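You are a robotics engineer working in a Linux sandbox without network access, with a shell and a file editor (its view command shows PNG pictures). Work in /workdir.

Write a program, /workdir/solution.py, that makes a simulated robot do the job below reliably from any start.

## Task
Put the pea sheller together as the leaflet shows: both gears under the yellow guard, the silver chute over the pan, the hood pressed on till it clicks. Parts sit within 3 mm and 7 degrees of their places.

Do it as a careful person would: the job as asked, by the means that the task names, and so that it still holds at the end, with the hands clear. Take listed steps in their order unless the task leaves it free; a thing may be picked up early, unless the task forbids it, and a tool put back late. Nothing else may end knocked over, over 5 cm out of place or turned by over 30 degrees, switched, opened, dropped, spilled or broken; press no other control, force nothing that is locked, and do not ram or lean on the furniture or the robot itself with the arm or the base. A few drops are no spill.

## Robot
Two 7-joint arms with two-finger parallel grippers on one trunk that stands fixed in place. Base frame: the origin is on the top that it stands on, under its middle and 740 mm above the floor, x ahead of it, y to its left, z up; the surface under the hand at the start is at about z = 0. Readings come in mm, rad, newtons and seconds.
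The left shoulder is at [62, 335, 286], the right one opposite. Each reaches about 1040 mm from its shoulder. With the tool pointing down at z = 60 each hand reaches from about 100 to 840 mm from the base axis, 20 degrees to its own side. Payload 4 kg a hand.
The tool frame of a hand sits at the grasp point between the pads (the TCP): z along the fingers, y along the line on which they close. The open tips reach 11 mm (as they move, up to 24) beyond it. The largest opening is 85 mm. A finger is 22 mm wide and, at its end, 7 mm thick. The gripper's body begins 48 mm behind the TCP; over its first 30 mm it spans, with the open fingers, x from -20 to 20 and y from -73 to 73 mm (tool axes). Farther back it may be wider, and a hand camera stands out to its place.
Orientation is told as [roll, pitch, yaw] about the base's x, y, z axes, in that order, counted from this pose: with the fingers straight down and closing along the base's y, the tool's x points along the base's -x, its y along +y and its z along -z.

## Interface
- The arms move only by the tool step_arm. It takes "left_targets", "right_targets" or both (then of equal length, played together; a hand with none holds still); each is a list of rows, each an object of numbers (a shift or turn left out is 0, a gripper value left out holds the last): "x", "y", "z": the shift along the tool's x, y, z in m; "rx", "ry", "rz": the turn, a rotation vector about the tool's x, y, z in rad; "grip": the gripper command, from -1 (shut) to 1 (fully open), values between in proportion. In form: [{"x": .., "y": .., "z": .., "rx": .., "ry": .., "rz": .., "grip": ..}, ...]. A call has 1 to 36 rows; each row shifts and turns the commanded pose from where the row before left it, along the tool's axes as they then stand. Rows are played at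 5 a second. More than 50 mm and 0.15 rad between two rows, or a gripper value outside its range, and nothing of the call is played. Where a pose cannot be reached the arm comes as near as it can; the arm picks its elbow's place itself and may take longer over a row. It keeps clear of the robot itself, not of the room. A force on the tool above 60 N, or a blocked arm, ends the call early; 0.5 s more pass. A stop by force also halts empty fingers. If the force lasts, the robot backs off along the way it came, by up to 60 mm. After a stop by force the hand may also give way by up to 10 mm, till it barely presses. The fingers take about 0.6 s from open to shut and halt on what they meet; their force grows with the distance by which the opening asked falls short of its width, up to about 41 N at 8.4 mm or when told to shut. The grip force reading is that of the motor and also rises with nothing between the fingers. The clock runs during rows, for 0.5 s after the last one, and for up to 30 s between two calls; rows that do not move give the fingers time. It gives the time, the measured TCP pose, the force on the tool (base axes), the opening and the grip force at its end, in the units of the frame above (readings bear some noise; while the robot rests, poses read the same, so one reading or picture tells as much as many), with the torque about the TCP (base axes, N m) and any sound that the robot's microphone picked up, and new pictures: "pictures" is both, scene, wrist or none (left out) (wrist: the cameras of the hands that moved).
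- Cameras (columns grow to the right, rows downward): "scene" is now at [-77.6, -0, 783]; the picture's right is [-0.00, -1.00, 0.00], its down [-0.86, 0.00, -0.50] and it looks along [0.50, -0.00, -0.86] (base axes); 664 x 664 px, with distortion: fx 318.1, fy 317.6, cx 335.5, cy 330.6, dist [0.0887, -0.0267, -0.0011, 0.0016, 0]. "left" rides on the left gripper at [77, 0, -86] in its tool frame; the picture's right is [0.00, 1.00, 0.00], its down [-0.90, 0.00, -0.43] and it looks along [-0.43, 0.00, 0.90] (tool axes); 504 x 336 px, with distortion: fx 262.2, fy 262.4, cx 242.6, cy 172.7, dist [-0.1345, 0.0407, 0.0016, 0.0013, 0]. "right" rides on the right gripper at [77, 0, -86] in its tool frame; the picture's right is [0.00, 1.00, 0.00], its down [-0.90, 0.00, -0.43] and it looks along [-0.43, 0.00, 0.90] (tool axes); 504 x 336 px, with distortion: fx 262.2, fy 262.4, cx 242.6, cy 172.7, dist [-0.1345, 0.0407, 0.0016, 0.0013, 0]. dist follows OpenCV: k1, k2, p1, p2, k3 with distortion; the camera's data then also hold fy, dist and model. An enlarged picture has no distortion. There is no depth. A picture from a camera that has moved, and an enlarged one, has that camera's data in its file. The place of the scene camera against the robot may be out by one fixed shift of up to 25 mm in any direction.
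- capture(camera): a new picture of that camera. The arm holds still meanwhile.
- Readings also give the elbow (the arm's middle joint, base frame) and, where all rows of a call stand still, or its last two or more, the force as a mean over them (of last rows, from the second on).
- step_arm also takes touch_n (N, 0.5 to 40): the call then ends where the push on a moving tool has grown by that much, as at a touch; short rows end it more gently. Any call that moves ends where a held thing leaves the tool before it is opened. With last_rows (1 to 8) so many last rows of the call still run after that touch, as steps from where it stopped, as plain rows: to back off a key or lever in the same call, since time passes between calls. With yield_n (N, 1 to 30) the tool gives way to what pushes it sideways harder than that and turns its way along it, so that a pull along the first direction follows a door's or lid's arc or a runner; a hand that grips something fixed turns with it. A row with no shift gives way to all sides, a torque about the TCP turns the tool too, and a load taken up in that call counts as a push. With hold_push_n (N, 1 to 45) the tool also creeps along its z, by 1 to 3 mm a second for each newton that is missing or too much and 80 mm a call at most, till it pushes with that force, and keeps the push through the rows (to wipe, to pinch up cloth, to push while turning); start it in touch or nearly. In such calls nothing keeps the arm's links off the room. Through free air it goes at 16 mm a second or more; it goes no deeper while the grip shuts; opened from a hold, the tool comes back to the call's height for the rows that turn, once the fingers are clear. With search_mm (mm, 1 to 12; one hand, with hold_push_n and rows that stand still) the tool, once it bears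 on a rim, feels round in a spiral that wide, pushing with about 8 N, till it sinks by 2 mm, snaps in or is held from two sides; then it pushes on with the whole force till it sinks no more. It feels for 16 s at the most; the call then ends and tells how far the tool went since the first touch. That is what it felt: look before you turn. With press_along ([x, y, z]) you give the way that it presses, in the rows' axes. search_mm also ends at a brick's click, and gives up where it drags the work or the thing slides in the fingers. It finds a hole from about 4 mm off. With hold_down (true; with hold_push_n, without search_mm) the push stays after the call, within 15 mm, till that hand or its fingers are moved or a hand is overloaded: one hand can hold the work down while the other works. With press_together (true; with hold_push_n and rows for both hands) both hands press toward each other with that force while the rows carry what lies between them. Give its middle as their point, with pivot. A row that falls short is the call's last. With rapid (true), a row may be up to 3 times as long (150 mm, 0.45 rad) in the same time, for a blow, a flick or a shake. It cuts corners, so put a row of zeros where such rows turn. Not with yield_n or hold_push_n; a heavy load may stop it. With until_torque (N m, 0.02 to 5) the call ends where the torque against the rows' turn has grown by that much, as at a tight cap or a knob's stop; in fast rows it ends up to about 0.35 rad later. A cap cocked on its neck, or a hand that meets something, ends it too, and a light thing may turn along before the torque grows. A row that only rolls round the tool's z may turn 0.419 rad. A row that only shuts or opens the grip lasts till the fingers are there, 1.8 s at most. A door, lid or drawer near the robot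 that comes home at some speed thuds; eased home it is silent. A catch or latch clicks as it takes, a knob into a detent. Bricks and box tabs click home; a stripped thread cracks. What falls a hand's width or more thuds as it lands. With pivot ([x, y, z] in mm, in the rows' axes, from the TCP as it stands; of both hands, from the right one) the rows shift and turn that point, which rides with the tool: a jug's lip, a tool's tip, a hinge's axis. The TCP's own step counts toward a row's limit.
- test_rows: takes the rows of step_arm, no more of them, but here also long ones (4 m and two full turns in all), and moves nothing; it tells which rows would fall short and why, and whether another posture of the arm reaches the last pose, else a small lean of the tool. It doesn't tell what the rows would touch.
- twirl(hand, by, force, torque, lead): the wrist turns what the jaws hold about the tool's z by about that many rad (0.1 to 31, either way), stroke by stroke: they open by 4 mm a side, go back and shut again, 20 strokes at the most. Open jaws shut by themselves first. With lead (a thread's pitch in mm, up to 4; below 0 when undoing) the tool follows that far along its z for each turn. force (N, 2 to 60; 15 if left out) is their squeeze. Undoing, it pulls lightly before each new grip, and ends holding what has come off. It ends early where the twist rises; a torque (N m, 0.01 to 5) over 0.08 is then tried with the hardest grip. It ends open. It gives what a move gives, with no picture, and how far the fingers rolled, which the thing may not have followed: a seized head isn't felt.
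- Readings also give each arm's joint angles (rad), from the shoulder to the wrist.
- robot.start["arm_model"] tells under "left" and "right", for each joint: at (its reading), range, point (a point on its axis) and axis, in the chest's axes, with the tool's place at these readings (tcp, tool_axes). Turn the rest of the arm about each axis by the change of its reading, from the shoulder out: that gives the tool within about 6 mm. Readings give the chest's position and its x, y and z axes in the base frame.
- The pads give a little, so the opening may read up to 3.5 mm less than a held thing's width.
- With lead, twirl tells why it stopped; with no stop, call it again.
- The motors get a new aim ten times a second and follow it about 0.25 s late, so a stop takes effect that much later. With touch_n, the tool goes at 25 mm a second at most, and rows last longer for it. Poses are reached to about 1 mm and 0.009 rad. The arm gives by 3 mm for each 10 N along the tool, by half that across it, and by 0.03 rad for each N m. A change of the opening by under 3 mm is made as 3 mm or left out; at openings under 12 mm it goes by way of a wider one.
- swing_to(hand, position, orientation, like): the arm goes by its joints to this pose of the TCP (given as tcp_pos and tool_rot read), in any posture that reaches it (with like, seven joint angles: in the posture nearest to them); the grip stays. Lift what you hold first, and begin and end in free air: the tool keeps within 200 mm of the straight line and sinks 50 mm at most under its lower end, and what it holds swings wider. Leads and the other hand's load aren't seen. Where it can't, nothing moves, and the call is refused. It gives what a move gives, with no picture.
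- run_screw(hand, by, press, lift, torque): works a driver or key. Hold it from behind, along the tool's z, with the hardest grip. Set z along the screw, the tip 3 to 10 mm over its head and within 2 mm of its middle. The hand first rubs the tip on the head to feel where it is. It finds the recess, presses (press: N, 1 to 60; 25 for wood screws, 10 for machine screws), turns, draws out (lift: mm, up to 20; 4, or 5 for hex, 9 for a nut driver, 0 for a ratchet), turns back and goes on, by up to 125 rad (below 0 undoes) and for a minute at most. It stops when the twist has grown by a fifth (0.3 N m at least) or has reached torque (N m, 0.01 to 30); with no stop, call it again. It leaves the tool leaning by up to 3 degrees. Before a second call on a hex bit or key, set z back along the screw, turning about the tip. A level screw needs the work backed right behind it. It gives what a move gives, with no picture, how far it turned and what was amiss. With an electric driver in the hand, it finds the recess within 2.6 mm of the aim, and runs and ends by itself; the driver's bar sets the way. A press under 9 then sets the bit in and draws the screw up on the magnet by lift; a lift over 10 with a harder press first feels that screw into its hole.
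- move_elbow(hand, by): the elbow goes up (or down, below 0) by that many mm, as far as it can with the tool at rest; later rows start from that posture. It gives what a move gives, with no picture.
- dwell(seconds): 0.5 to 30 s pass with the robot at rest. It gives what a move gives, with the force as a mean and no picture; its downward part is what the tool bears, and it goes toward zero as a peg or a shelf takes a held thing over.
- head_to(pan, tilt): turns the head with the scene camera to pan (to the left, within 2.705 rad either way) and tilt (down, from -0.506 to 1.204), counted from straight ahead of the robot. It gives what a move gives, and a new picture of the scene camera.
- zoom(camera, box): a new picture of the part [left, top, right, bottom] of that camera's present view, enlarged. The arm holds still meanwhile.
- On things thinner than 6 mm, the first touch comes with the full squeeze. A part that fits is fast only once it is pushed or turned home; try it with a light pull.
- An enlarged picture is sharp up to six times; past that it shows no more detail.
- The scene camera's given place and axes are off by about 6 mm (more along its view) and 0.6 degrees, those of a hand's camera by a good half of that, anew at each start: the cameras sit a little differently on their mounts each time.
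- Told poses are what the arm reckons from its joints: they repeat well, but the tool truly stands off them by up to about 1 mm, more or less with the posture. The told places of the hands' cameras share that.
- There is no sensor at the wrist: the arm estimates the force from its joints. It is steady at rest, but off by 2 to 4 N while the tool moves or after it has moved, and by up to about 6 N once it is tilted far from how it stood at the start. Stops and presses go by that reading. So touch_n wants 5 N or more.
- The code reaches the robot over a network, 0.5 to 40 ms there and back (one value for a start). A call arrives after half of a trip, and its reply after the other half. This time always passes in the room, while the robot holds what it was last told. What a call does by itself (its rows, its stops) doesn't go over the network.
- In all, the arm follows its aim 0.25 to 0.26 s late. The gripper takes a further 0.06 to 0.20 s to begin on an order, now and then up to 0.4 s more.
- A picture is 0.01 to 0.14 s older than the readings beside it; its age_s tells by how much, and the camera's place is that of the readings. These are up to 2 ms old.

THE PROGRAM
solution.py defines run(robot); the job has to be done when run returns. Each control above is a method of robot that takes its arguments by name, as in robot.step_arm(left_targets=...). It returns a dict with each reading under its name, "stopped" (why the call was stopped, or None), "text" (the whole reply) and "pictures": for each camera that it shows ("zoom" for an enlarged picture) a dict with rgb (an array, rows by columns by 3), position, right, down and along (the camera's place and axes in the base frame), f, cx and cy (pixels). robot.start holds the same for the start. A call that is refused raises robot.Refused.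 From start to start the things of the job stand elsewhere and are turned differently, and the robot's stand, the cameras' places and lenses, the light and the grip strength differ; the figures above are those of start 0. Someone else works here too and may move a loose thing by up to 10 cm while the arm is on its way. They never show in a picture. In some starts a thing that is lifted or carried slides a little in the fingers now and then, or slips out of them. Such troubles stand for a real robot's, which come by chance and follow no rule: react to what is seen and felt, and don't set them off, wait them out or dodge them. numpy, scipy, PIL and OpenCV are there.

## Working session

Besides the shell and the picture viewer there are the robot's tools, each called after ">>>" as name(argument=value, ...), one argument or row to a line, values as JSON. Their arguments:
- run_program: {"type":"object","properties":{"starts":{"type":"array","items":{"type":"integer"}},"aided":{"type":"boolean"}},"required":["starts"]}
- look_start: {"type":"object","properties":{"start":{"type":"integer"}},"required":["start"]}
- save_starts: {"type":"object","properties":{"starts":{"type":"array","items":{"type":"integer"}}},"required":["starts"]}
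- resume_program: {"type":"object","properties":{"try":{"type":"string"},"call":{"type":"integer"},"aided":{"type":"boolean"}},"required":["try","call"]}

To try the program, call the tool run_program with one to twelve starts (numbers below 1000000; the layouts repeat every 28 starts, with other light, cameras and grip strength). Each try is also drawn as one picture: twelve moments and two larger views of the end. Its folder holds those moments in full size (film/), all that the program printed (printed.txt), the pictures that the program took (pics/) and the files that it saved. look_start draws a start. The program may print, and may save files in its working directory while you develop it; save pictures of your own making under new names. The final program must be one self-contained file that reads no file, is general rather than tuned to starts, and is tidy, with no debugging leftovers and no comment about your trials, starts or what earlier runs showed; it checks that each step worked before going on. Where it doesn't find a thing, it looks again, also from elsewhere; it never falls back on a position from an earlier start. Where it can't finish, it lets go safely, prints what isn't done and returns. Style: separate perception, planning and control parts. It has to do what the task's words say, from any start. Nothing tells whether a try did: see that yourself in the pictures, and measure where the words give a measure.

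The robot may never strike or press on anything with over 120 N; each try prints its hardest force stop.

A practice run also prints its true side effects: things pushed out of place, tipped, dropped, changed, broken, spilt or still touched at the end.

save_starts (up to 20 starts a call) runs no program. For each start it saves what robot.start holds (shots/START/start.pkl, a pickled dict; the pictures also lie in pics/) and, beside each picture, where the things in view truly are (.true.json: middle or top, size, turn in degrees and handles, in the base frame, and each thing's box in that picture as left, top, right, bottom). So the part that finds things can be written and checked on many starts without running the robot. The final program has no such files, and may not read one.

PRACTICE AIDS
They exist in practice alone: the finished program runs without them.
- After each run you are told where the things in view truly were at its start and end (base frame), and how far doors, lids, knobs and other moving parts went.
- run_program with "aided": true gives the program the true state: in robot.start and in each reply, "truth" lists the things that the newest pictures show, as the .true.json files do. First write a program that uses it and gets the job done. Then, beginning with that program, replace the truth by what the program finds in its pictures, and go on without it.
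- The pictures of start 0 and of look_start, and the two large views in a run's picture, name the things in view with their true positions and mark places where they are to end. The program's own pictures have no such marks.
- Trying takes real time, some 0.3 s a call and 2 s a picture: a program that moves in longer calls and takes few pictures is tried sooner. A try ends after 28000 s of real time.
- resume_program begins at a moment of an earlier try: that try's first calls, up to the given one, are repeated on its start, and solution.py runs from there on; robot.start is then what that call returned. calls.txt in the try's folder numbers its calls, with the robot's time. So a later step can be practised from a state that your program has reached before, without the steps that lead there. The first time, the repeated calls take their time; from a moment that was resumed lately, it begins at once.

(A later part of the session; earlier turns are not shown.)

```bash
        if score < SURE:
            raise Setback(f"the {arm.name} hand's camera could not be checked against the frame")
        self.cameras.errors[arm.name] = self.cameras.errors[arm.name] @ error
        if first:
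            frame.pose = at
        self.park(arm)

    def correct_overview(self, view):
        """Correct the scene camera's pose by where it shows the frame."""
        frame = self.bench.frame.pose
        view.hiders += self.bench.seated
        seen = locate_near(view, FRAME, frame, 50)
        if seen.score > SURE - .15:
            error = inverse(view.camera) @ frame @ inverse(seen.pose) @ view.camera
            self.cameras.errors['scene'] = self.cameras.errors['scene'] @ error
            view.camera = view.camera @ error
        view.hiders.append(Body(FRAME.shape, frame, 2))

    def take_stock(self, view, kinds):
        """Check the known things against a view, and look in it for those that are missing."""
        view.hiders += [thing for thing in self.bench.loose if thing.kind is LEAFLET]
        for kind in kinds:
            for thing in [thing for thing in self.bench.loose if thing.kind is kind]:
                seen = refine(view, kind.shape, thing.pose, lying_spread(kind), 3)
                if seen.shown > .6 and seen.score < SURE - .08:
                    self.bench.loose.remove(thing)
                else:
                    view.hiders.append(Body(kind.shape, thing.pose, 4))
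            self.look_for(view, kind, [down for down in kind.downs if kind.readiness(down) > .99])

    def look_for(self, view, kind, downs, floor=0.0):
        def allowed(points):
            fresh = [np.linalg.norm(points[:, :2] - spot[:2], axis=1) > 25 for other, spot in self.rejected if other is kind]
            return np.all(fresh + [self.in_reach(points), self.bench.on_board(points) == (floor > 0)], axis=0)
        if self.bench.missing(kind) > 0:
            for at in discover(view, kind, self.bench.missing(kind), allowed, downs, floor):
                self.bench.add(kind, at)

    def survey(self):
        view = self.overview()
        self.correct_overview(view)
        self.find_leaflet(view)
        self.take_stock(view, (REST, *PARTS))
        return view

    def known(self, kind):
        return [thing for thing in self.bench.loose if thing.kind is kind]

    def search(self, kind):
        """Find a part in any attitude: from above, then with the hands' cameras, hidden places first."""
        view = self.survey()
        grid = np.stack(np.meshgrid(np.arange(0, 1060, 30.), np.arange(-600, 500, 30.), 20.), axis=-1).reshape(-1, 3)
        grid = grid[self.in_reach(grid) & (depth_within(ConvexHull(self.bench.ground), grid) > -110)]
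        grid = grid[[min(body.clearance(point[None]) for body in view.hiders) > 0 for point in grid]]
        need = np.where(view.shows(grid), .1, 1)
        for _ in range(10):
            for floor in (0, BOARD_TOP):
                if not self.known(kind):
                    self.look_for(view, kind, kind.downs, floor)
            if self.known(kind):
                return
            arm, path, seen = self.best_lookout(grid, need)
            self.follow(arm, path)
            need[seen] *= .15
            view = self.cameras.all_round(arm)
            view.hiders += [self.bench.frame, *self.bench.seated]
            self.take_stock(view, (REST, *PARTS))
        raise Stuck(f'no {kind.name} is to be found')

    def best_lookout(self, grid, need):
        options, bodies = [], self.bench.bodies() + [Body(HEAD_POST, np.eye(4))] + [arm.bodies()[0] for arm in self.arms]
        for arm, target in itertools.product(self.arms, thinned(grid[need > .5 * need.max()], 12)):
            for tool in self.planner.lookouts(arm, target, 330, [(0, 0), (-1.6, 0), (-3.1, 0), (-3.1, .6)]):
                local = apply(inverse(tool @ arm.mount), grid)
                seen = np.all(np.abs(local[:, :2]) < local[:, 2:] * (.75, .45), axis=1) & (local[:, 2] < 520)
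                if self.planner.strain(arm, tool) < np.inf and seen.any():
                    seen[seen] = in_sight(grid[seen], apply(tool, arm.mount[:3, 3]), bodies)
                    options.append((need[seen].sum(), arm, tool, seen))
        for _, arm, tool, seen in sorted(options, key=lambda option: -option[0]):
            self.clear_way_for(arm)
            path = self.planner.route(arm, tool)
            if path:
                return arm, path, seen
        raise Stuck('there is nowhere left to look from')

    # ---- handling parts ----

    def look_closely(self, arm, thing):
        view = self.cameras.close_up(arm, apply(thing.pose, thing.shape.verts), 24, but=thing)
        seen = locate_near(view, thing.kind, thing.pose, 20)
        if seen.score < SURE + .08:
            floor = BOARD_TOP * self.bench.on_board(thing.centre)
            other = locate_lying(view, thing.kind, thing.centre, 24, thing.kind.downs, floor)
            seen = max(seen, other, key=lambda sighting: sighting.score)
        if seen.score < SURE:
            self.bench.loose.remove(thing)
            raise Setback(f'the {thing.kind.name} is not where it was seen')
        thing.pose = seen.pose

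    def approach(self, step):
        """Bring a hand before a part and find it exactly; how to go on from there."""
        things = self.known(step.kind)
        for _ in range(4):
            transfer = self.planner.transfer(step, things)
            if transfer is None:
                raise Setback(f'there is no way to take the {step.kind.name}')
            arm, things = transfer.arm, [transfer.thing]
            self.clear_way_for(arm)
            if abs(arm.width - transfer.opening) > 3:
                self.rig.set_jaws(arm, transfer.opening)
            self.follow(arm, transfer.path)
            self.look_closely(arm, transfer.thing)
            transfer = self.planner.transfer(step, things)
            if transfer and transfer.arm is arm and len(transfer.path) == 1:
                return transfer
        raise Setback(f'the {step.kind.name} could not be come at')

    def pick(self, transfer):
        arm, thing, grasp = transfer.arm, transfer.thing, transfer.grasp
        tool, width = thing.pose @ grasp.closing, grasp.pinch.width
        if abs(arm.width - transfer.opening) > 3:
            self.rig.set_jaws(arm, transfer.opening)
        self.follow(arm, [backed(tool, LOOK_BACK - 15), backed(tool, 32)], 30)
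        if not self.rig.feel(arm, tool, 5, 8):
            self.rig.travel(arm, [backed(tool, LOOK_BACK)], 15)
            raise Setback(f'the fingers touched something at the {thing.kind.name}')
        self.rig.set_jaws(arm, width - thing.kind.squeeze)
        if not width - 4 < arm.width < width + 2.5:
            self.rig.set_jaws(arm, transfer.opening)
            self.rig.travel(arm, [backed(tool, LOOK_BACK)], 15)
            raise Setback(f'the fingers did not close on the {thing.kind.name}')
        self.bench.loose.remove(thing)
        arm.load = Load(thing.kind, inverse(grasp.held), width)
        self.follow(arm, [shifted(arm.tool, 25 * Z)], 10)

    def check_grip(self, arm, also=()):
        """See how the part sits in the fingers; the view in which that was seen."""
        load = arm.load
        view = self.cameras.close_up(arm, np.vstack([apply(arm.held().pose, load.kind.shape.verts), *also]), 14)
        seen = locate_held(view, load.kind, arm.tool, load.grip)
        if seen.score < SURE - .1:
            raise Setback(f'the {load.kind.name} is not seen in the fingers')
        load.grip = inverse(arm.tool) @ seen.pose
        view.hiders.append(arm.held())
        return view

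    def release(self, arm, spare, rise):
        """Open by that much and go straight up; the thing that was let go."""
        thing = thing_at(arm.load.kind, arm.held().pose)
        self.rig.set_jaws(arm, arm.load.width + spare)
        arm.load = None
        self.rig.travel(arm, [shifted(arm.tool, 15 * Z), shifted(arm.tool, rise * Z)], 20)
        return thing

    def lay_down(self, arm, spot):
        self.go(arm, shifted(spot @ inverse(arm.load.grip), 25 * Z))
        try:
            self.check_grip(arm)
        except Setback:
            pass
        tool = spot @ inverse(arm.load.grip)
        if angle_between(tool, arm.tool) < .5 and self.planner.hand_clearance(tool, arm.load.width, []) > 1:
            self.follow(arm, [shifted(tool, 15 * Z)], 20)
        lowest = min(apply(arm.held().pose, arm.load.kind.shape.verts)[:, 2])
        self.rig.feel(arm, shifted(arm.tool, -Z * (lowest + 1)), 3, 7)
        self.check_load(arm)
        thing = self.release(arm, 20, 60)
        self.bench.add(thing.kind, spot)

    def put_back(self, arm):
        """Lay down what the hand holds, wherever there is room."""
        load = arm.load
        down, at = load.kind.down_of(arm.held().pose)
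        load.grip = inverse(arm.tool) @ at
        for spot in itertools.islice(self.planner.spots(arm, load, down, arm.tool), 0, 60, 3):
            if self.planner.route(arm, shifted(spot @ inverse(load.grip), 25 * Z)):
                return self.lay_down(arm, spot)
        raise Stuck(f'there is no room to lay the {load.kind.name} down')

    def line_up(self, arm, step):
        """Hold the part over its seat, seeing both in one picture; the tool's pose when the part is seated."""
        hover = Z * (step.mouth + HOVER - step.seat[2])
        for _ in range(4):
            seat = apply(self.bench.frame.pose, step.seat)
            view = self.check_grip(arm, [seat + 45 * way for way in (X, -X, Y, -Y)])
            view.hiders.remove(self.bench.frame)
            seen = refine(view, FRAME.shape, self.bench.frame.pose, (.7, .7, .4, .002, .002, .003), 1.6)
            frame = seen.pose if seen.score > SURE - .15 else self.bench.frame.pose
            held = inverse(arm.load.grip)
            target = min(self.planner.seat_poses(step, frame), key=lambda at: angle_between(at @ held, arm.tool))
            if step.kind in (CRANK, PLAIN):
                roll = rotvec_of((target @ held)[:3, :3] @ arm.tool[:3, :3].T) @ target[:3, 0]
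                target = target @ pose(rotation=turn(-X * roll))
            tool = target @ held
            if not self.planner.can_seat(arm, step, target, held, arm.load.width):
                raise Setback(f'the {step.kind.name} sits badly in the fingers')
            if gap_between(shifted(tool, hover), arm.tool) < 5 and angle_between(tool, arm.tool) < .07:
                return tool
            self.go(arm, shifted(tool, hover))
        raise Setback(f"the {step.kind.name} won't keep still in the fingers")

    def insert(self, arm, step, target):
        depth = step.mouth - step.seat[2]
        self.go(arm, shifted(target @ inverse(arm.load.grip), Z * (depth + HOVER)))
        for offset in ((0, 0), (0, 0), (1.2, 0), (-1.2, 0), (0, 1.2), (0, -1.2)):
            tool = shifted(self.line_up(arm, step), self.bench.frame.pose[:3, :2] @ offset)
            for _ in range(3):
                self.follow(arm, [shifted(tool, Z * (depth + 4))], 8)
                if np.linalg.norm((arm.tool - tool)[:2, 3]) < .35:
                    break
            self.rig.feel(arm, shifted(tool, Z * (step.drop or -1)), 3.5, 12)
            self.check_load(arm)
            short = arm.tool[2, 3] - tool[2, 3] - step.drop
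            if short < (9 if step.kind is HOOD else 2):
                self.bench.seated.append(self.release(arm, 8, max(depth + 35, 60)))
                return
            self.follow(arm, [shifted(arm.tool, Z * (depth + HOVER - short - step.drop))], 10)
        raise Setback(f"the {step.kind.name} doesn't go down into its seat")

    def press_down(self, arm, point, newtons):
        """Press on a point of the assembly with the shut fingertips."""
        self.rig.set_jaws(arm, 0)
        tools = [pose(point + Z * tip_reach(0), self.bench.frame.pose[:3, :3] @ turn(Z * yaw) @ TOOL_DOWN)
                 for yaw in (np.pi / 2, -np.pi / 2)]
        tool = min(tools, key=lambda at: abs(spin_between(arm.tool, at)))
        self.go(arm, shifted(tool, 25 * Z))
        self.rig.feel(arm, shifted(tool, -Z), 3, 6)
        self.rig.press(arm, newtons, 3)
        self.follow(arm, [shifted(tool, 45 * Z)], 15)
        self.rig.set_jaws(arm, 50)

    def offset_from_seat(self, arm, step):
        """How far the part that was just set is from its seat, by a picture; None if it isn't seen there."""
        thing = self.bench.seated[-1]
        thing.pose = min(self.planner.seat_poses(step, self.bench.frame.pose), key=lambda at: angle_between(at, thing.pose))
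        if step.kind is CRANK:
            thing.pose = self.bench.frame.pose @ pose(step.seat)
        view = self.cameras.close_up(arm, apply(thing.pose, thing.shape.verts), 16, but=thing)
        seen = locate_seated(view, step.kind, thing.pose)
        return apply(seen.pose, thing.shape.middle) - apply(thing.pose, thing.shape.middle) if seen.score > .3 else None

    def secure(self, arm, step):
        if step.kind is HOOD:
            self.rig.heard = ''
            for newtons in (25, 45):
                if 'click' not in self.rig.heard:
                    self.press_down(arm, apply(self.bench.frame.pose, np.add(step.seat, (0, 0, 30.7))), newtons)
        offset = self.offset_from_seat(arm, step)
        print(f'{step.kind.name}: set', None if offset is None else offset.round(1))

    def fit(self, step):
        """Do one of the leaflet's steps."""
        for _ in range(10):
            try:
                if not self.known(step.kind):
                    self.search(step.kind)
                transfer = self.approach(step)
                self.pick(transfer)
                if transfer.final:
                    self.insert(transfer.arm, step, transfer.target)
                    return self.secure(transfer.arm, step)
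                self.lay_down(transfer.arm, transfer.target)
            except Setback as setback:
                print(f'Setback: {setback}.')
                self.recover()
        raise Stuck(f'the {step.kind.name} could not be set')

    def recover(self):
        for arm in self.arms:
            if arm.load:
                self.put_back(arm)
        self.survey()

    def prepare(self):
        self.find_frame()
        for arm in self.arms:
            self.calibrate(arm, arm is self.arms[0])
        self.survey()


def run(robot):
    job = Job(robot)
    try:
        job.prepare()
        for step in STEPS:
            job.fit(step)
    except (Stuck, Setback) as trouble:
        print(f'Not finished: {trouble}.')
    for arm in job.arms:
        job.park(arm)
E
cd dev && python -c "from lib import *"
```

```text
(no output)
```

```bash
cd /workdir && ls -la . src dev && wc -l src/*.py && cat src/00_head.py src/10_geometry.py
```

```text
.:
total 48
drwxr-xr-x  9 agent agent 4096 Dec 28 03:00 .
drwxr-xr-x 22 root  root  4096 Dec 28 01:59 ..
drwxr-xr-x  2 agent agent 4096 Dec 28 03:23 dev
drwxr-xr-x  2 agent agent 4096 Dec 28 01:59 pics
drwxr-xr-x 22 agent agent 4096 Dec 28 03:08 runs
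drwxr-xr-x 30 agent agent 4096 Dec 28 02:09 shots
-rw-r--r--  1 agent agent 6012 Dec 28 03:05 solution.py
drwxr-xr-x  2 agent agent 4096 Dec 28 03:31 src
drwxr-xr-x  3 agent agent 4096 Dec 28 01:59 start0
drwxr-xr-x  2 agent agent 4096 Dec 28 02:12 view

dev:
total 896
drwxr-xr-x 2 agent agent   4096 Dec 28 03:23 .
drwxr-xr-x 9 agent agent   4096 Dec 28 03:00 ..
-rw-r--r-- 1 agent agent   3503 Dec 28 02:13 base.py
-rw-r--r-- 1 agent agent    221 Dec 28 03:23 both.sh
-rw-r--r-- 1 agent agent 805581 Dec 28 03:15 colours.pkl
-rw-r--r-- 1 agent agent    862 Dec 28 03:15 colours.py
-rw-r--r-- 1 agent agent   2136 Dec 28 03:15 colours2.py
-rw-r--r-- 1 agent agent   4095 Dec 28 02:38 eng.py
-rw-r--r-- 1 agent agent   2509 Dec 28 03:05 exp8.py
-rw-r--r-- 1 agent agent   2291 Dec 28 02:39 fit_frame.py
-rw-r--r-- 1 agent agent    973 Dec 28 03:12 fit_misc.py
-rw-r--r-- 1 agent agent   4966 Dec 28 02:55 fit_parts.py
-rw-r--r-- 1 agent agent   1353 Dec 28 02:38 frameP.pkl
-rw-r--r-- 1 agent agent   2394 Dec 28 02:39 frameP2.pkl
-rw-r--r-- 1 agent agent   3042 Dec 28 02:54 frameP3.pkl
-rw-r--r-- 1 agent agent   1702 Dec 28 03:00 kin.py
-rw-r--r-- 1 agent agent    320 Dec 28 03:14 lib.py
-rw-r--r-- 1 agent agent    842 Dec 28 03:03 list_hard.py
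-rw-r--r-- 1 agent agent    562 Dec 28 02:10 mont.py
-rw-r--r-- 1 agent agent   7972 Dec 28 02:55 partsP.pkl
-rw-r--r-- 1 agent agent    904 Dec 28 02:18 show.py
-rw-r--r-- 1 agent agent    290 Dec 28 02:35 show2.py
-rw-r--r-- 1 agent agent    941 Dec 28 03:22 t_blob.py
-rw-r--r-- 1 agent agent   1301 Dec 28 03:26 t_leaf.py
-rw-r--r-- 1 agent agent   2624 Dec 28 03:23 t_survey.py
-rw-r--r-- 1 agent agent   2169 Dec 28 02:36 tri.py

src:
total 108
drwxr-xr-x 2 agent agent  4096 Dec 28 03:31 .
drwxr-xr-x 9 agent agent  4096 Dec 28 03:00 ..
-rw-r--r-- 1 agent agent   457 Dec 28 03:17 00_head.py
-rw-r--r-- 1 agent agent 10662 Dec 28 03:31 10_geometry.py
-rw-r--r-- 1 agent agent 12048 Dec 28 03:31 20_kit.py
-rw-r--r-- 1 agent agent 19825 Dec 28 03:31 30_perception.py
-rw-r--r-- 1 agent agent 20561 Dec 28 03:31 40_planning.py
-rw-r--r-- 1 agent agent  7539 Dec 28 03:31 50_control.py
-rw-r--r-- 1 agent agent 18366 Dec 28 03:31 60_job.py
   15 src/00_head.py
  248 src/10_geometry.py
  239 src/20_kit.py
  394 src/30_perception.py
  399 src/40_planning.py
  158 src/50_control.py
  384 src/60_job.py
 1837 total
"""Put the pea sheller together as its leaflet shows.

The file has five parts: geometry, the kit's drawings, perception, planning and control.
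Lengths are in mm, angles in rad, and poses are 4 x 4 matrices.
"""
import functools
import itertools
from dataclasses import dataclass, field

import cv2
import numpy as np
from numpy.lib.stride_tricks import sliding_window_view
from scipy.spatial import ConvexHull
from scipy.spatial.transform import Rotation


# =============================================================================================
# Geometry
# =============================================================================================

X, Y, Z = np.eye(3)


def turn(rotvec):
    """Rotation matrix of a rotation vector."""
    return cv2.Rodrigues(np.array(rotvec, float))[0]


def rotvec_of(rotation):
    return Rotation.from_matrix(rotation[:3, :3]).as_rotvec()


def rotation_between(a, b):
    """The least rotation that takes the unit vector a to b."""
    axis = np.cross(a, b)
    if np.linalg.norm(axis) < 1e-6:
        axis = np.cross(a, Y if abs(a[1]) < .9 else Z)
    return turn(unit(axis) * np.arccos(np.clip(a @ b, -1, 1)))


def pose(position=(0, 0, 0), rotation=np.eye(3)):
    result = np.eye(4)
    result[:3, :3], result[:3, 3] = rotation, position
    return result


def planar(x, y, yaw, z=0.0):
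    return pose((x, y, z), turn(Z * yaw))


def nudge(six):
    """Pose from a shift and a rotation vector."""
    return pose(six[:3], turn(six[3:6]))


def inverse(a):
    return pose(-a[:3, :3].T @ a[:3, 3], a[:3, :3].T)


def apply(a, points):
    return np.asarray(points, float) @ a[:3, :3].T + a[:3, 3]


def shifted(a, shift):
    return pose(a[:3, 3] + shift, a[:3, :3])


def yaw_of(a):
    return np.arctan2(a[1, 0], a[0, 0])


def angle_between(a, b):
    return np.arccos(np.clip((np.sum(a[:3, :3] * b[:3, :3]) - 1) / 2, -1, 1))


def gap_between(a, b):
    return np.linalg.norm(a[:3, 3] - b[:3, 3])


def unit(v):
    return v / np.maximum(np.linalg.norm(v, axis=-1, keepdims=True), 1e-9)


def thinned(items, most):
    """Up to so many of the items, evenly spread."""
    return items if len(items) <= most else items[np.linspace(0, len(items) - 1, most).astype(int)]


class Prism:
    """A convex outline drawn out from lo to hi along a coordinate axis."""

    def __init__(self, axis, outline, lo, hi, smooth=False, paint=None):
        outline = np.array(outline, float)
        n = len(outline)
        self.smooth, self.paint = smooth, paint
        self.verts = np.vstack([np.insert(outline, axis, end, axis=1) for end in sorted((lo, hi))])
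        along = np.eye(3)[axis]
        sides = unit(np.cross(np.roll(self.verts[:n], -1, axis=0) - self.verts[:n], along))
        sides *= np.sign(np.sum(sides * (self.verts[:n] - self.verts.mean(0)), axis=1))[:, None]
        self.normals = np.vstack([sides, -along, along])
        self.offsets = np.max(self.verts @ self.normals.T, axis=0)
        self.edges = [edge for i in range(n) for edge in (
            (i, (i + 1) % n, i, n), (n + i, n + (i + 1) % n, i, n + 1), (i, n + i, (i - 1) % n, i))]
        self.centre = (self.verts.min(0) + self.verts.max(0)) / 2
        self.radius = np.linalg.norm(self.verts - self.centre, axis=1).max()

    def distance(self, points):
        """Lower bound of each point's distance from the prism; below zero inside it."""
        return np.max(points @ self.normals.T - self.offsets, axis=1)

    def hides(self, points, eye, grow):
        """Which points the prism, grown by that much, hides from the eye."""
        hidden = np.zeros(len(points), bool)
        rays = points - eye
        nearest = np.clip(rays @ (self.centre - eye) / np.sum(rays * rays, axis=1), 0, 1)
        close = np.linalg.norm(eye + rays * nearest[:, None] - self.centre, axis=1) < self.radius + 2 * abs(grow)
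        if close.any():
            rate = rays[close] @ self.normals.T
            rate[np.abs(rate) < 1e-9] = 1e-9
            crossing = (self.offsets + grow - self.normals @ eye) / rate
            enter = np.where(rate < 0, crossing, 0).max(axis=1)
            leave = np.where(rate > 0, crossing, 1).min(axis=1)
            hidden[close] = enter < leave
        return hidden


def box(x, y, z, paint=None):
    return Prism(2, [(x[0], y[0]), (x[1], y[0]), (x[1], y[1]), (x[0], y[1])], *z, paint=paint)


def rod(radius, lo, hi, at=(0, 0), axis=0, paint=None):
    angles = np.arange(32) * np.pi / 16
    outline = np.c_[np.cos(angles), np.sin(angles)] * radius + at
    return Prism(axis, outline, lo, hi, smooth=True, paint=paint)


def flipped(outline, first=1, second=1):
    return np.array(outline, float) * (first, second)


class Shape:
    """A union of prisms, with sample points along its edges and over its faces.
    It has the colour 'paint' where its prisms have none of their own, and no telling colour within 'shade'."""

    def __init__(self, prisms, step, paint=None, shade=None):
        self.prisms, self.step, self.paint, self.shade = prisms, step, paint, shade
        self.verts = np.vstack([p.verts for p in prisms])
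        self.lo, self.hi = self.verts.min(0), self.verts.max(0)
        self.centre = (self.lo + self.hi) / 2
        self.radius = np.linalg.norm(self.verts - self.centre, axis=1).max()
        self._sample_edges(step)
        self._sample_faces(2 * step)

    def _sample_edges(self, step):
        rows, first = [], 0
        for prism in self.prisms:
            for a, b, left, right in prism.edges:
                count = max(1, int(round(np.linalg.norm(prism.verts[a] - prism.verts[b]) / step)))
                rows += [(first + a, first + b, (k + .5) / count, *prism.normals[left], *prism.normals[right])
                         for k in range(count)]
            first += len(prism.verts)
        rows = np.array(rows)
        a, b = self.verts[rows[:, 0].astype(int)], self.verts[rows[:, 1].astype(int)]
        points, left, right = a + (b - a) * rows[:, 2:3], rows[:, 3:6], rows[:, 6:9]
        cosine = np.sum(left * right, axis=1, keepdims=True)
        bare = [self.distance(points + .12 * one - .12 * unit(other - one * cosine)) > 0
                for one, other in ((left, right), (right, left))]
        hollow = self.distance(points + .12 * (left + right)) < 0
        covered = [self.distance(points + .12 * one + .12 * unit(other - one * cosine)) < 0
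                   for one, other in ((left, right), (right, left))]
        real = (bare[0] & bare[1]) | (bare[0] & covered[0] & hollow) | (bare[1] & covered[1] & hollow)
        self.points, self.tangents = points[real], unit(b - a)[real]
        self.left, self.right = left[real], right[real]
        self.inner = ~(bare[0] & bare[1])[real]
        self.sharp = cosine[real, 0] < .9

    def _sample_faces(self, step):
        points, normals, paints = [], [], []
        for prism in self.prisms:
            lo, hi = prism.verts.min(0), prism.verts.max(0)
            ticks = [np.linspace(a, b, 2 * max(1, round((b - a) / step)) + 1)[1::2] for a, b in zip(lo, hi)]
            for axis, sign in itertools.product(range(3), (-1, 1)):
                start = np.stack(np.meshgrid(*[[(lo, hi)[sign > 0][i] + sign] if i == axis else ticks[i]
                                               for i in range(3)]), axis=-1).reshape(-1, 3)
                facing = sign * prism.normals[:, axis]
                travel = np.where(facing > 1e-6, (start @ prism.normals.T - prism.offsets)
                                  / np.maximum(facing, 1e-6), -np.inf)
                hit = start - sign * np.eye(3)[axis] * travel.max(axis=1)[:, None]
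                face = prism.normals[travel.argmax(axis=1)]
                keep = ((prism.distance(hit) < 1e-6) & (np.abs(face[:, axis]) > .7)
                        & (self.distance(hit + .1 * face) > 0))
                points.append(hit[keep])
                normals.append(face[keep])
                paints += [prism.paint or self.paint] * keep.sum()
        self.skin, self.skin_normals = np.vstack(points), np.vstack(normals)
        if self.shade:
            paints = ['shade' if dark else paint for dark, paint in zip(self.shade.distance(self.skin) < 0, paints)]
        self.paints = {name: np.array([paint == name for paint in paints]) for name in dict.fromkeys(paints)}
        painted = self.skin[self.paints[self.paint]]
        self.middle = (painted.min(0) + painted.max(0)) / 2

    def distance(self, points):
        return np.min([prism.distance(points) for prism in self.prisms], axis=0)

    def hides(self, points, eye, grow=-.06):
        hidden = np.zeros(len(points), bool)
        for prism in self.prisms:
            hidden[~hidden] = prism.hides(points[~hidden], eye, grow)
        return hidden

    def edges_seen(self, eye, most):
        """Up to so many points on edges that show from the eye, and the edges' directions."""
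        rays = eye - self.points
        left, right = np.sum(rays * self.left, axis=1), np.sum(rays * self.right, axis=1)
        border = (left * right < 0) & ~self.inner
        crease = self.sharp & np.where(self.inner, np.maximum(left, right) > 0, np.minimum(left, right) > 0)
        index = thinned(np.flatnonzero(border | crease), most)
        index = index[~self.hides(self.points[index], eye)]
        return self.points[index], self.tangents[index]

    def skin_seen(self, eye, most):
        """Up to so many points of each colour that show from the eye, and their colours."""
        facing = np.sum(unit(eye - self.skin) * self.skin_normals, axis=1) > .2
        groups = [thinned(self.skin[facing & painted], most) for painted in self.paints.values()]
        points, paints = np.vstack(groups), np.repeat(list(self.paints), [len(group) for group in groups])
        shown = ~self.hides(points, eye)
        return points[shown], paints[shown]


@dataclass(eq=False)
class Body:
    """A shape at a pose; blur is how far its true outline may stand out."""
    shape: Shape
    pose: np.ndarray
    blur: float = .4

    @property
    def centre(self):
        return apply(self.pose, self.shape.centre)

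    @property
    def bounds(self):
        """The lowest and the highest corner of a box round it."""
        half = np.abs(self.pose[:3, :3]) @ (self.shape.hi - self.shape.centre)
        return self.centre - half, self.centre + half

    def near(self, lo, hi):
        """Whether it may reach into the box between these corners."""
        least, most = self.bounds
        return (least < hi).all() and (most > lo).all()

    def hides(self, points, eye, grow):
        back = inverse(self.pose)
        return self.shape.hides(apply(back, points), apply(back, eye), grow)

    def clearance(self, points, radii=0.0):
        """The least distance of these points, or balls, from the body."""
        local = apply(inverse(self.pose), points)
        rough = np.max(np.maximum(self.shape.lo - local, local - self.shape.hi), axis=1) - radii
        close = rough < 30
        if not close.any():
            return 30.0
        return np.min(self.shape.distance(local[close]) - np.broadcast_to(radii, len(points))[close])
```

```bash
cd /workdir && cat src/20_kit.py
```

```text
# =============================================================================================
# The kit: drawings of the parts and of the hand, and the leaflet's steps
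# =============================================================================================
# The frame's x runs from the gears to the crank and its y away from the pan; its origin is on
# the table between the cheeks. Each part is drawn as it sits in the frame.

SIDES = (-1, 1)
BOARD_TOP = 17.8
POST_TOP = 147.0
HALF_TURN = planar(0, 0, np.pi)


def rim(x, y, z, wall, chamfer, paint=None):
    """Four walls round the floor x by y, chamfered inside at the top."""
    def section(at, side):
        return [(at, z[0]), (at + side * wall, z[0]), (at + side * wall, z[1]),
                (at + side * chamfer, z[1]), (at, z[1] - 1.2 * chamfer)]
    return ([Prism(1, section(at, side), y[0] - wall, y[1] + wall, paint=paint) for at, side in zip(x, SIDES)]
            + [Prism(0, section(at, side), x[0] - wall, x[1] + wall, paint=paint) for at, side in zip(y, SIDES)])


def draw_frame():
    prisms = [box((-114, 114), (-124.2, 73.8), (0, 17.3)),
              *rim((-29.3, 29.3), (-112.6, -23.9), (17.3, 24), 3.75, 1.1),
              box((-88.8, -52), (-27, 27), (63.7, 72), 'green'),
              *rim((-84, -59.3), (-21.4, 21.4), (72, 80), 2.95, 1.25, 'green')]
    post = [(11.1, 85.6), (21.9, 85.6), (21.9, 146.7), (13.5, 146.7), (11.1, 142.6)]
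    pocket = [(29.1, 85.6), (37, 85.6), (37, 105.6), (31, 105.6), (29.1, 102.7)]
    stop = [(52, 79.4), (55.9, 79.4), (55.9, 101.5), (52.6, 101.5), (52, 100)]
    for s in SIDES:
        prisms.append(Prism(0, [(-46, 17.3), (46, 17.3), (37, 85.6), (-37, 85.6)], s * 40.1, s * 52, paint='green'))
        for t in SIDES:
            prisms += [Prism(0, flipped(post, t), s * 40.1, s * 52, paint='green'),
                       Prism(0, flipped(pocket, t), s * 40.1, s * 52, paint='green'),
                       Prism(1, flipped(stop, s), t * 21.9, t * 35.9, paint='green')]
    return Shape(prisms, 2.5, 'wood')


def draw_block(paint, height, groove_above, groove_below):
    cheek = [(9.54, 0), (10.64, 1.26), (10.64, height - 1.26), (9.54, height)]
    cheek += [(5.98, height), (4.45, height - 1.63)] if groove_above else [(4.45, height)]
    cheek += [(4.45, 1.63), (5.98, 0)] if groove_below else [(4.45, 0)]
    flange = [(6.48, 1.93), (7.7, 0), (9.44, 0), (9.44, height), (7.7, height), (6.48, height - 1.93)]
    return Shape([box((-9.44, 9.44), (-4.45, 4.45), (4.46 * groove_below, height - 4.46 * groove_above))]
                 + [Prism(0, flipped(cheek, s), -9.44, 9.44) for s in SIDES]
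                 + [Prism(1, flipped(flange, t), s * 9.54, s * 14.33) for s in SIDES for t in SIDES], 1, paint)


def draw_chute(paint, bar, floor, wall):
    return Shape([box((-51.4, 51.4), bar, (0, 17.6)), Prism(0, floor, -25.1, 25.1)]
                 + [Prism(0, wall, s * 25.1, s * 28) for s in SIDES], 2, paint)


def draw_roller(crank):
    prisms = [rod(13, -34, 34), rod(12, -76.3, -66.9, paint='silver'),
              rod(4, -66.9, 67.5 if crank else 59.2, paint='silver')]
    if crank:
        prisms += [box((67.5, 72.3), (-6, 6), (-60, 6.4), 'green'), rod(8.8, 73, 106, (0, -53.4), paint='wood')]
    return Shape(prisms, 2, 'red')


def draw_pan():
    return Shape([box((-28.5, 28.5), (-43.6, 43.6), (0, 1.6))]
                 + [box((s * 26.85, s * 28.5), (-43.6, 43.6), (1.6, 33.9)) for s in SIDES]
                 + [box((-26.85, 26.85), (s * 41.95, s * 43.6), (1.6, 33.9)) for s in SIDES], 2, 'white')


def draw_guard():
    return Shape([box((-11.85, 11.85), (-20.85, 20.85), (72, 74.7)), box((-11.85, -9.15), (-20.85, 20.85), (0, 72))]
                 + [box((-9.15, 11.85), (s * 18.15, s * 20.85), (0, 72)) for s in SIDES],
                 1.5, 'yellow', shade=box((-10, 11), (-19, 19), (-1, 73)))


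def draw_hood():
    skirt = [(23.55, 0), (25.7, 0), (25.7, 11), (22.2, 11), (22.2, 3)]
    tab = [(36, 1), (38.2, 1), (39.56, 4), (39.56, 11), (36, 11)]
    return Shape([box((-58.2, 58.2), (-25.8, 25.8), (11, 15.7)), box((-20, 20), (-5.05, 5.05), (15.7, 30.7))]
                 + [Prism(0, flipped(skirt, s), -57.2, 57.2) for s in SIDES]
                 + [Prism(1, flipped(tab, s), t * 15.2, t * 21.5) for s in SIDES for t in SIDES], 2, 'green')


def draw_rest():
    return Shape([box((-60, 60), (-24, 24), (0, 8))]
                 + [box((s * 42, s * 50), (-12, 12), (8, 27)) for s in SIDES], 2.5, 'wood')


def draw_leaflet():
    return Shape([Prism(0, [(-96.5, 0), (37.5, 265), (39, 264), (-95, 0)], -210, 210),
                  box((-210, 210), (-95, 96.5), (0, 1.5)),
                  Prism(0, [(96.5, 1.5), (-20, 1.5), (-20, 145), (11, 205)], -70, 70)], 8, 'white')


@dataclass(eq=False)
class Pinch:
    """A way to hold a part between the pads."""
    point: tuple            # the middle between the pads
    axis: np.ndarray        # the line on which they close
    width: float
    depth: float            # how far the tips reach below the point
    skews: tuple = (0,)     # turns against the part that the closing jaws undo
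    cost: float = 0.0


@dataclass(eq=False)
class Kind:
    name: str
    shape: Shape
    count: int = 1
    pinches: tuple = ()
    twins: tuple = (np.eye(4),)     # turns that leave it looking the same
    downs: tuple = ()               # the directions in its own axes that can point down, the usual one first
    squeeze: float = 9.0            # how much narrower than the part the jaws are set

    def __post_init__(self):
        self.downs = self.downs or self._stable_downs()

    def _stable_downs(self):
        hull, middle = ConvexHull(self.shape.verts), self.shape.skin.mean(0)
        downs = [-Z]
        for *normal, offset in hull.equations:
            normal = np.array(normal)
            if any(normal @ twin[:3, :3] @ down > .99 for down in downs for twin in self.twins):
                continue
            flat = rotation_between(normal, Z)[:2]
            foot = ConvexHull(self.shape.verts[np.abs(self.shape.verts @ normal + offset) < .2] @ flat.T)
            if np.max(foot.equations @ np.r_[flat @ middle, 1]) < -2:
                downs.append(normal)
        return tuple(downs)

    def resting(self, down, x, y, yaw, floor=0.0):
        """Its pose when it lies that side down with its middle over x, y."""
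        rotation = turn(Z * yaw) @ rotation_between(down, -Z)
        middle = rotation @ self.shape.middle
        return pose((x - middle[0], y - middle[1], floor + np.max(self.shape.verts @ down)), rotation)

    def readiness(self, down):
        """1 for a side down from which it can go into the frame as it lies, and less the more it has to be turned."""
        return 1.0 if self is CRANK else max(-twin[2, :3] @ down for twin in self.twins)

    def down_of(self, at):
        """The nearest of its resting directions to a pose, and the twin of the pose that lies so."""
        return max(((down, at @ twin) for down in self.downs for twin in self.twins),
                   key=lambda pair: -pair[1][2, :3] @ pair[0])


def block_kind(name, paint, height, groove_above, groove_below, depth):
    middle = (0, 0, height / 2)
    twins = [np.eye(4), HALF_TURN]
    if groove_above and groove_below:
        twins += [twin @ pose((0, 0, height), turn(X * np.pi)) for twin in twins]
    pinches = (Pinch(middle, X, 18.9, depth), Pinch(middle, X, 18.9, 7, cost=.3), Pinch(middle, Y, 28.7, 7, cost=1.5))
    return Kind(name, draw_block(paint, height, groove_above, groove_below), 2, pinches, tuple(twins))


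SKEWS = (0, -.2, .2, -.4, .4)
QUARTER_ROLLS = tuple(pose(rotation=turn(X * k * np.pi / 2)) for k in range(4))

FRAME = Kind('frame', draw_frame(), downs=(-Z,))
LEAFLET = Kind('leaflet', draw_leaflet(), downs=(-Z,))
REST = Kind('roller rest', draw_rest(), twins=(np.eye(4), HALF_TURN), downs=(-Z,))
PAN = Kind('pea pan', draw_pan(), 1, (Pinch((0, 0, 22), X, 57, 8),), (np.eye(4), HALF_TURN), squeeze=5)
BRONZE = block_kind('bronze bearing', 'yellow', 14, True, False, 3.8)
NYLON = block_kind('nylon bearing', 'white', 27, True, True, -1.5)
PRESSURE = block_kind('pressure block', 'black', 19.9, False, True, .5)
CRANK = Kind('crank roller', draw_roller(True), 1,
             (Pinch((0, 0, 0), Z, 26, 8, SKEWS[:3]),), downs=(unit(-Y - .075 * Z), unit(Y - .075 * Z)))
PLAIN = Kind('plain roller', draw_roller(False), 1,
             (Pinch((-8, 0, 0), Y, 26, 8, SKEWS), Pinch((-20, 0, 0), Y, 26, 8, cost=.5),
              Pinch((10, 0, 0), Y, 26, 8, cost=.5)), QUARTER_ROLLS, downs=(-Z,))
HULL = Kind('hull chute',
            draw_chute('red', (-31.45, -25.6), [(-31.45, 20.4), (-31.45, 17.6), (31.5, 0), (31.5, 3.2)],
                       [(-25.4, 0), (-25.4, 35.5), (31.5, 14.4), (31.5, 0)]),
            1, (Pinch((0, 0, 14), X, 56, 7),))
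FEED = Kind('feed chute',
            draw_chute('silver', (25.25, 31.2), [(31.2, 20.7), (31.2, 17.6), (-31.5, 28.8), (-31.5, 31.7)],
                       [(25.2, 0), (25.2, 35.7), (-31.5, 45.6), (-31.5, 30.8), (-16.7, 0)]),
            1, (Pinch((0, 0, 23), X, 56, 7),))
GUARD = Kind('gear guard', draw_guard(), 1,
             (Pinch((0, 0, 58), Y, 41.7, 7), Pinch((0, 0, 64), X, 23.7, 9, cost=2)), squeeze=6)
HOOD = Kind('hood', draw_hood(), 1,
            (Pinch((0, 0, 23), Y, 10.1, 4.8, SKEWS), Pinch((0, 0, 23), X, 40, 4.8, cost=1.5),
             Pinch((0, 0, 8), Y, 51.5, 5, cost=2.5)), (np.eye(4), HALF_TURN), squeeze=12)
PARTS = (HOOD, CRANK, HULL, PLAIN, GUARD, BRONZE, PAN, FEED, NYLON, PRESSURE)


@dataclass(eq=False)
class Step:
    """One part to set into the frame, straight down."""
    kind: Kind
    seat: tuple             # where its origin ends, in the frame's axes
    mouth: float            # the height of its origin when it is just clear of all that it passes
    drop: float = 0.0       # how far above its seat it is let go, where the fingers can't follow it down
    lean: float = .3        # how far from upright the hand may be that sets it
    turns: tuple = ()       # the ways round that it may sit, if they aren't its twins

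    def __post_init__(self):
        self.turns = self.turns or self.kind.twins


STEPS = (
    Step(PAN, (0, -68.3, BOARD_TOP), 26, lean=1.),
    *(Step(BRONZE, (46 * s, 0, 86), POST_TOP) for s in SIDES),
    Step(CRANK, (0, 0, 99.5), POST_TOP + 4, turns=QUARTER_ROLLS[1::2]),
    *(Step(NYLON, (46 * s, 0, 100), POST_TOP) for s in SIDES),
    Step(PLAIN, (0, 0, 126.5), POST_TOP + 4),
    *(Step(PRESSURE, (46 * s, 0, 127), POST_TOP, drop=5) for s in SIDES),
    Step(HULL, (0, 54, 86), POST_TOP),
    Step(FEED, (0, -53.8, 86), POST_TOP),
    Step(GUARD, (-71.7, 0, 72), 140),
    Step(HOOD, (0, 0, 136), POST_TOP, lean=1.25),
)


def tip_reach(width):
    """How far the fingertips reach past the TCP at an opening."""
    return min(24.0, np.sqrt(57.15 ** 2 - (width / 2 - 4.9) ** 2) - 32.04) if width > 10 else 24.0


@functools.cache
def draw_hand(width):
    """The gripper with its camera, in the tool's axes, at an opening in whole mm."""
    tip, half = tip_reach(width), width / 2
    knuckle = 61 + width / 7
    prisms = [box((-20, 20), (-24, 24), (-60, -48)), box((-30, 30), (-42, 42), (-85, -60)),
              rod(46, -185, -85, axis=2), box((-57, -37), (-16, 16), (-122, -85)),
              box((40, 100), (-15, 15), (-120, -82)), box((35, 82), (-45, 45), (-178, -130))]
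    finger = [(half, tip), (half + 6.5, tip), (half + 13, tip - 8), (half + 14, tip - 37), (half, tip - 37)]
    links = [(half + 3, tip - 37), (half + 24, tip - 37), (half + 30, tip - 45), (knuckle, -62), (knuckle, -76),
             (20, -76), (8, -55)]
    for s in SIDES:
        corners = flipped(links, s)
        prisms += [Prism(0, flipped(finger, s), -11, 11), Prism(0, corners[ConvexHull(corners).vertices], -20, 20)]
    return Shape(prisms, 5)


HEAD_POST = Shape([rod(52, 0, 45, axis=2), box((-38, 38), (-30, 30), (45, 92)), box((-95, 78), (-26, 26), (90, 114)),
                   Prism(1, [(-20, 112), (18, 112), (-108, 690), (-142, 690)], -18, 18)], 12)
```

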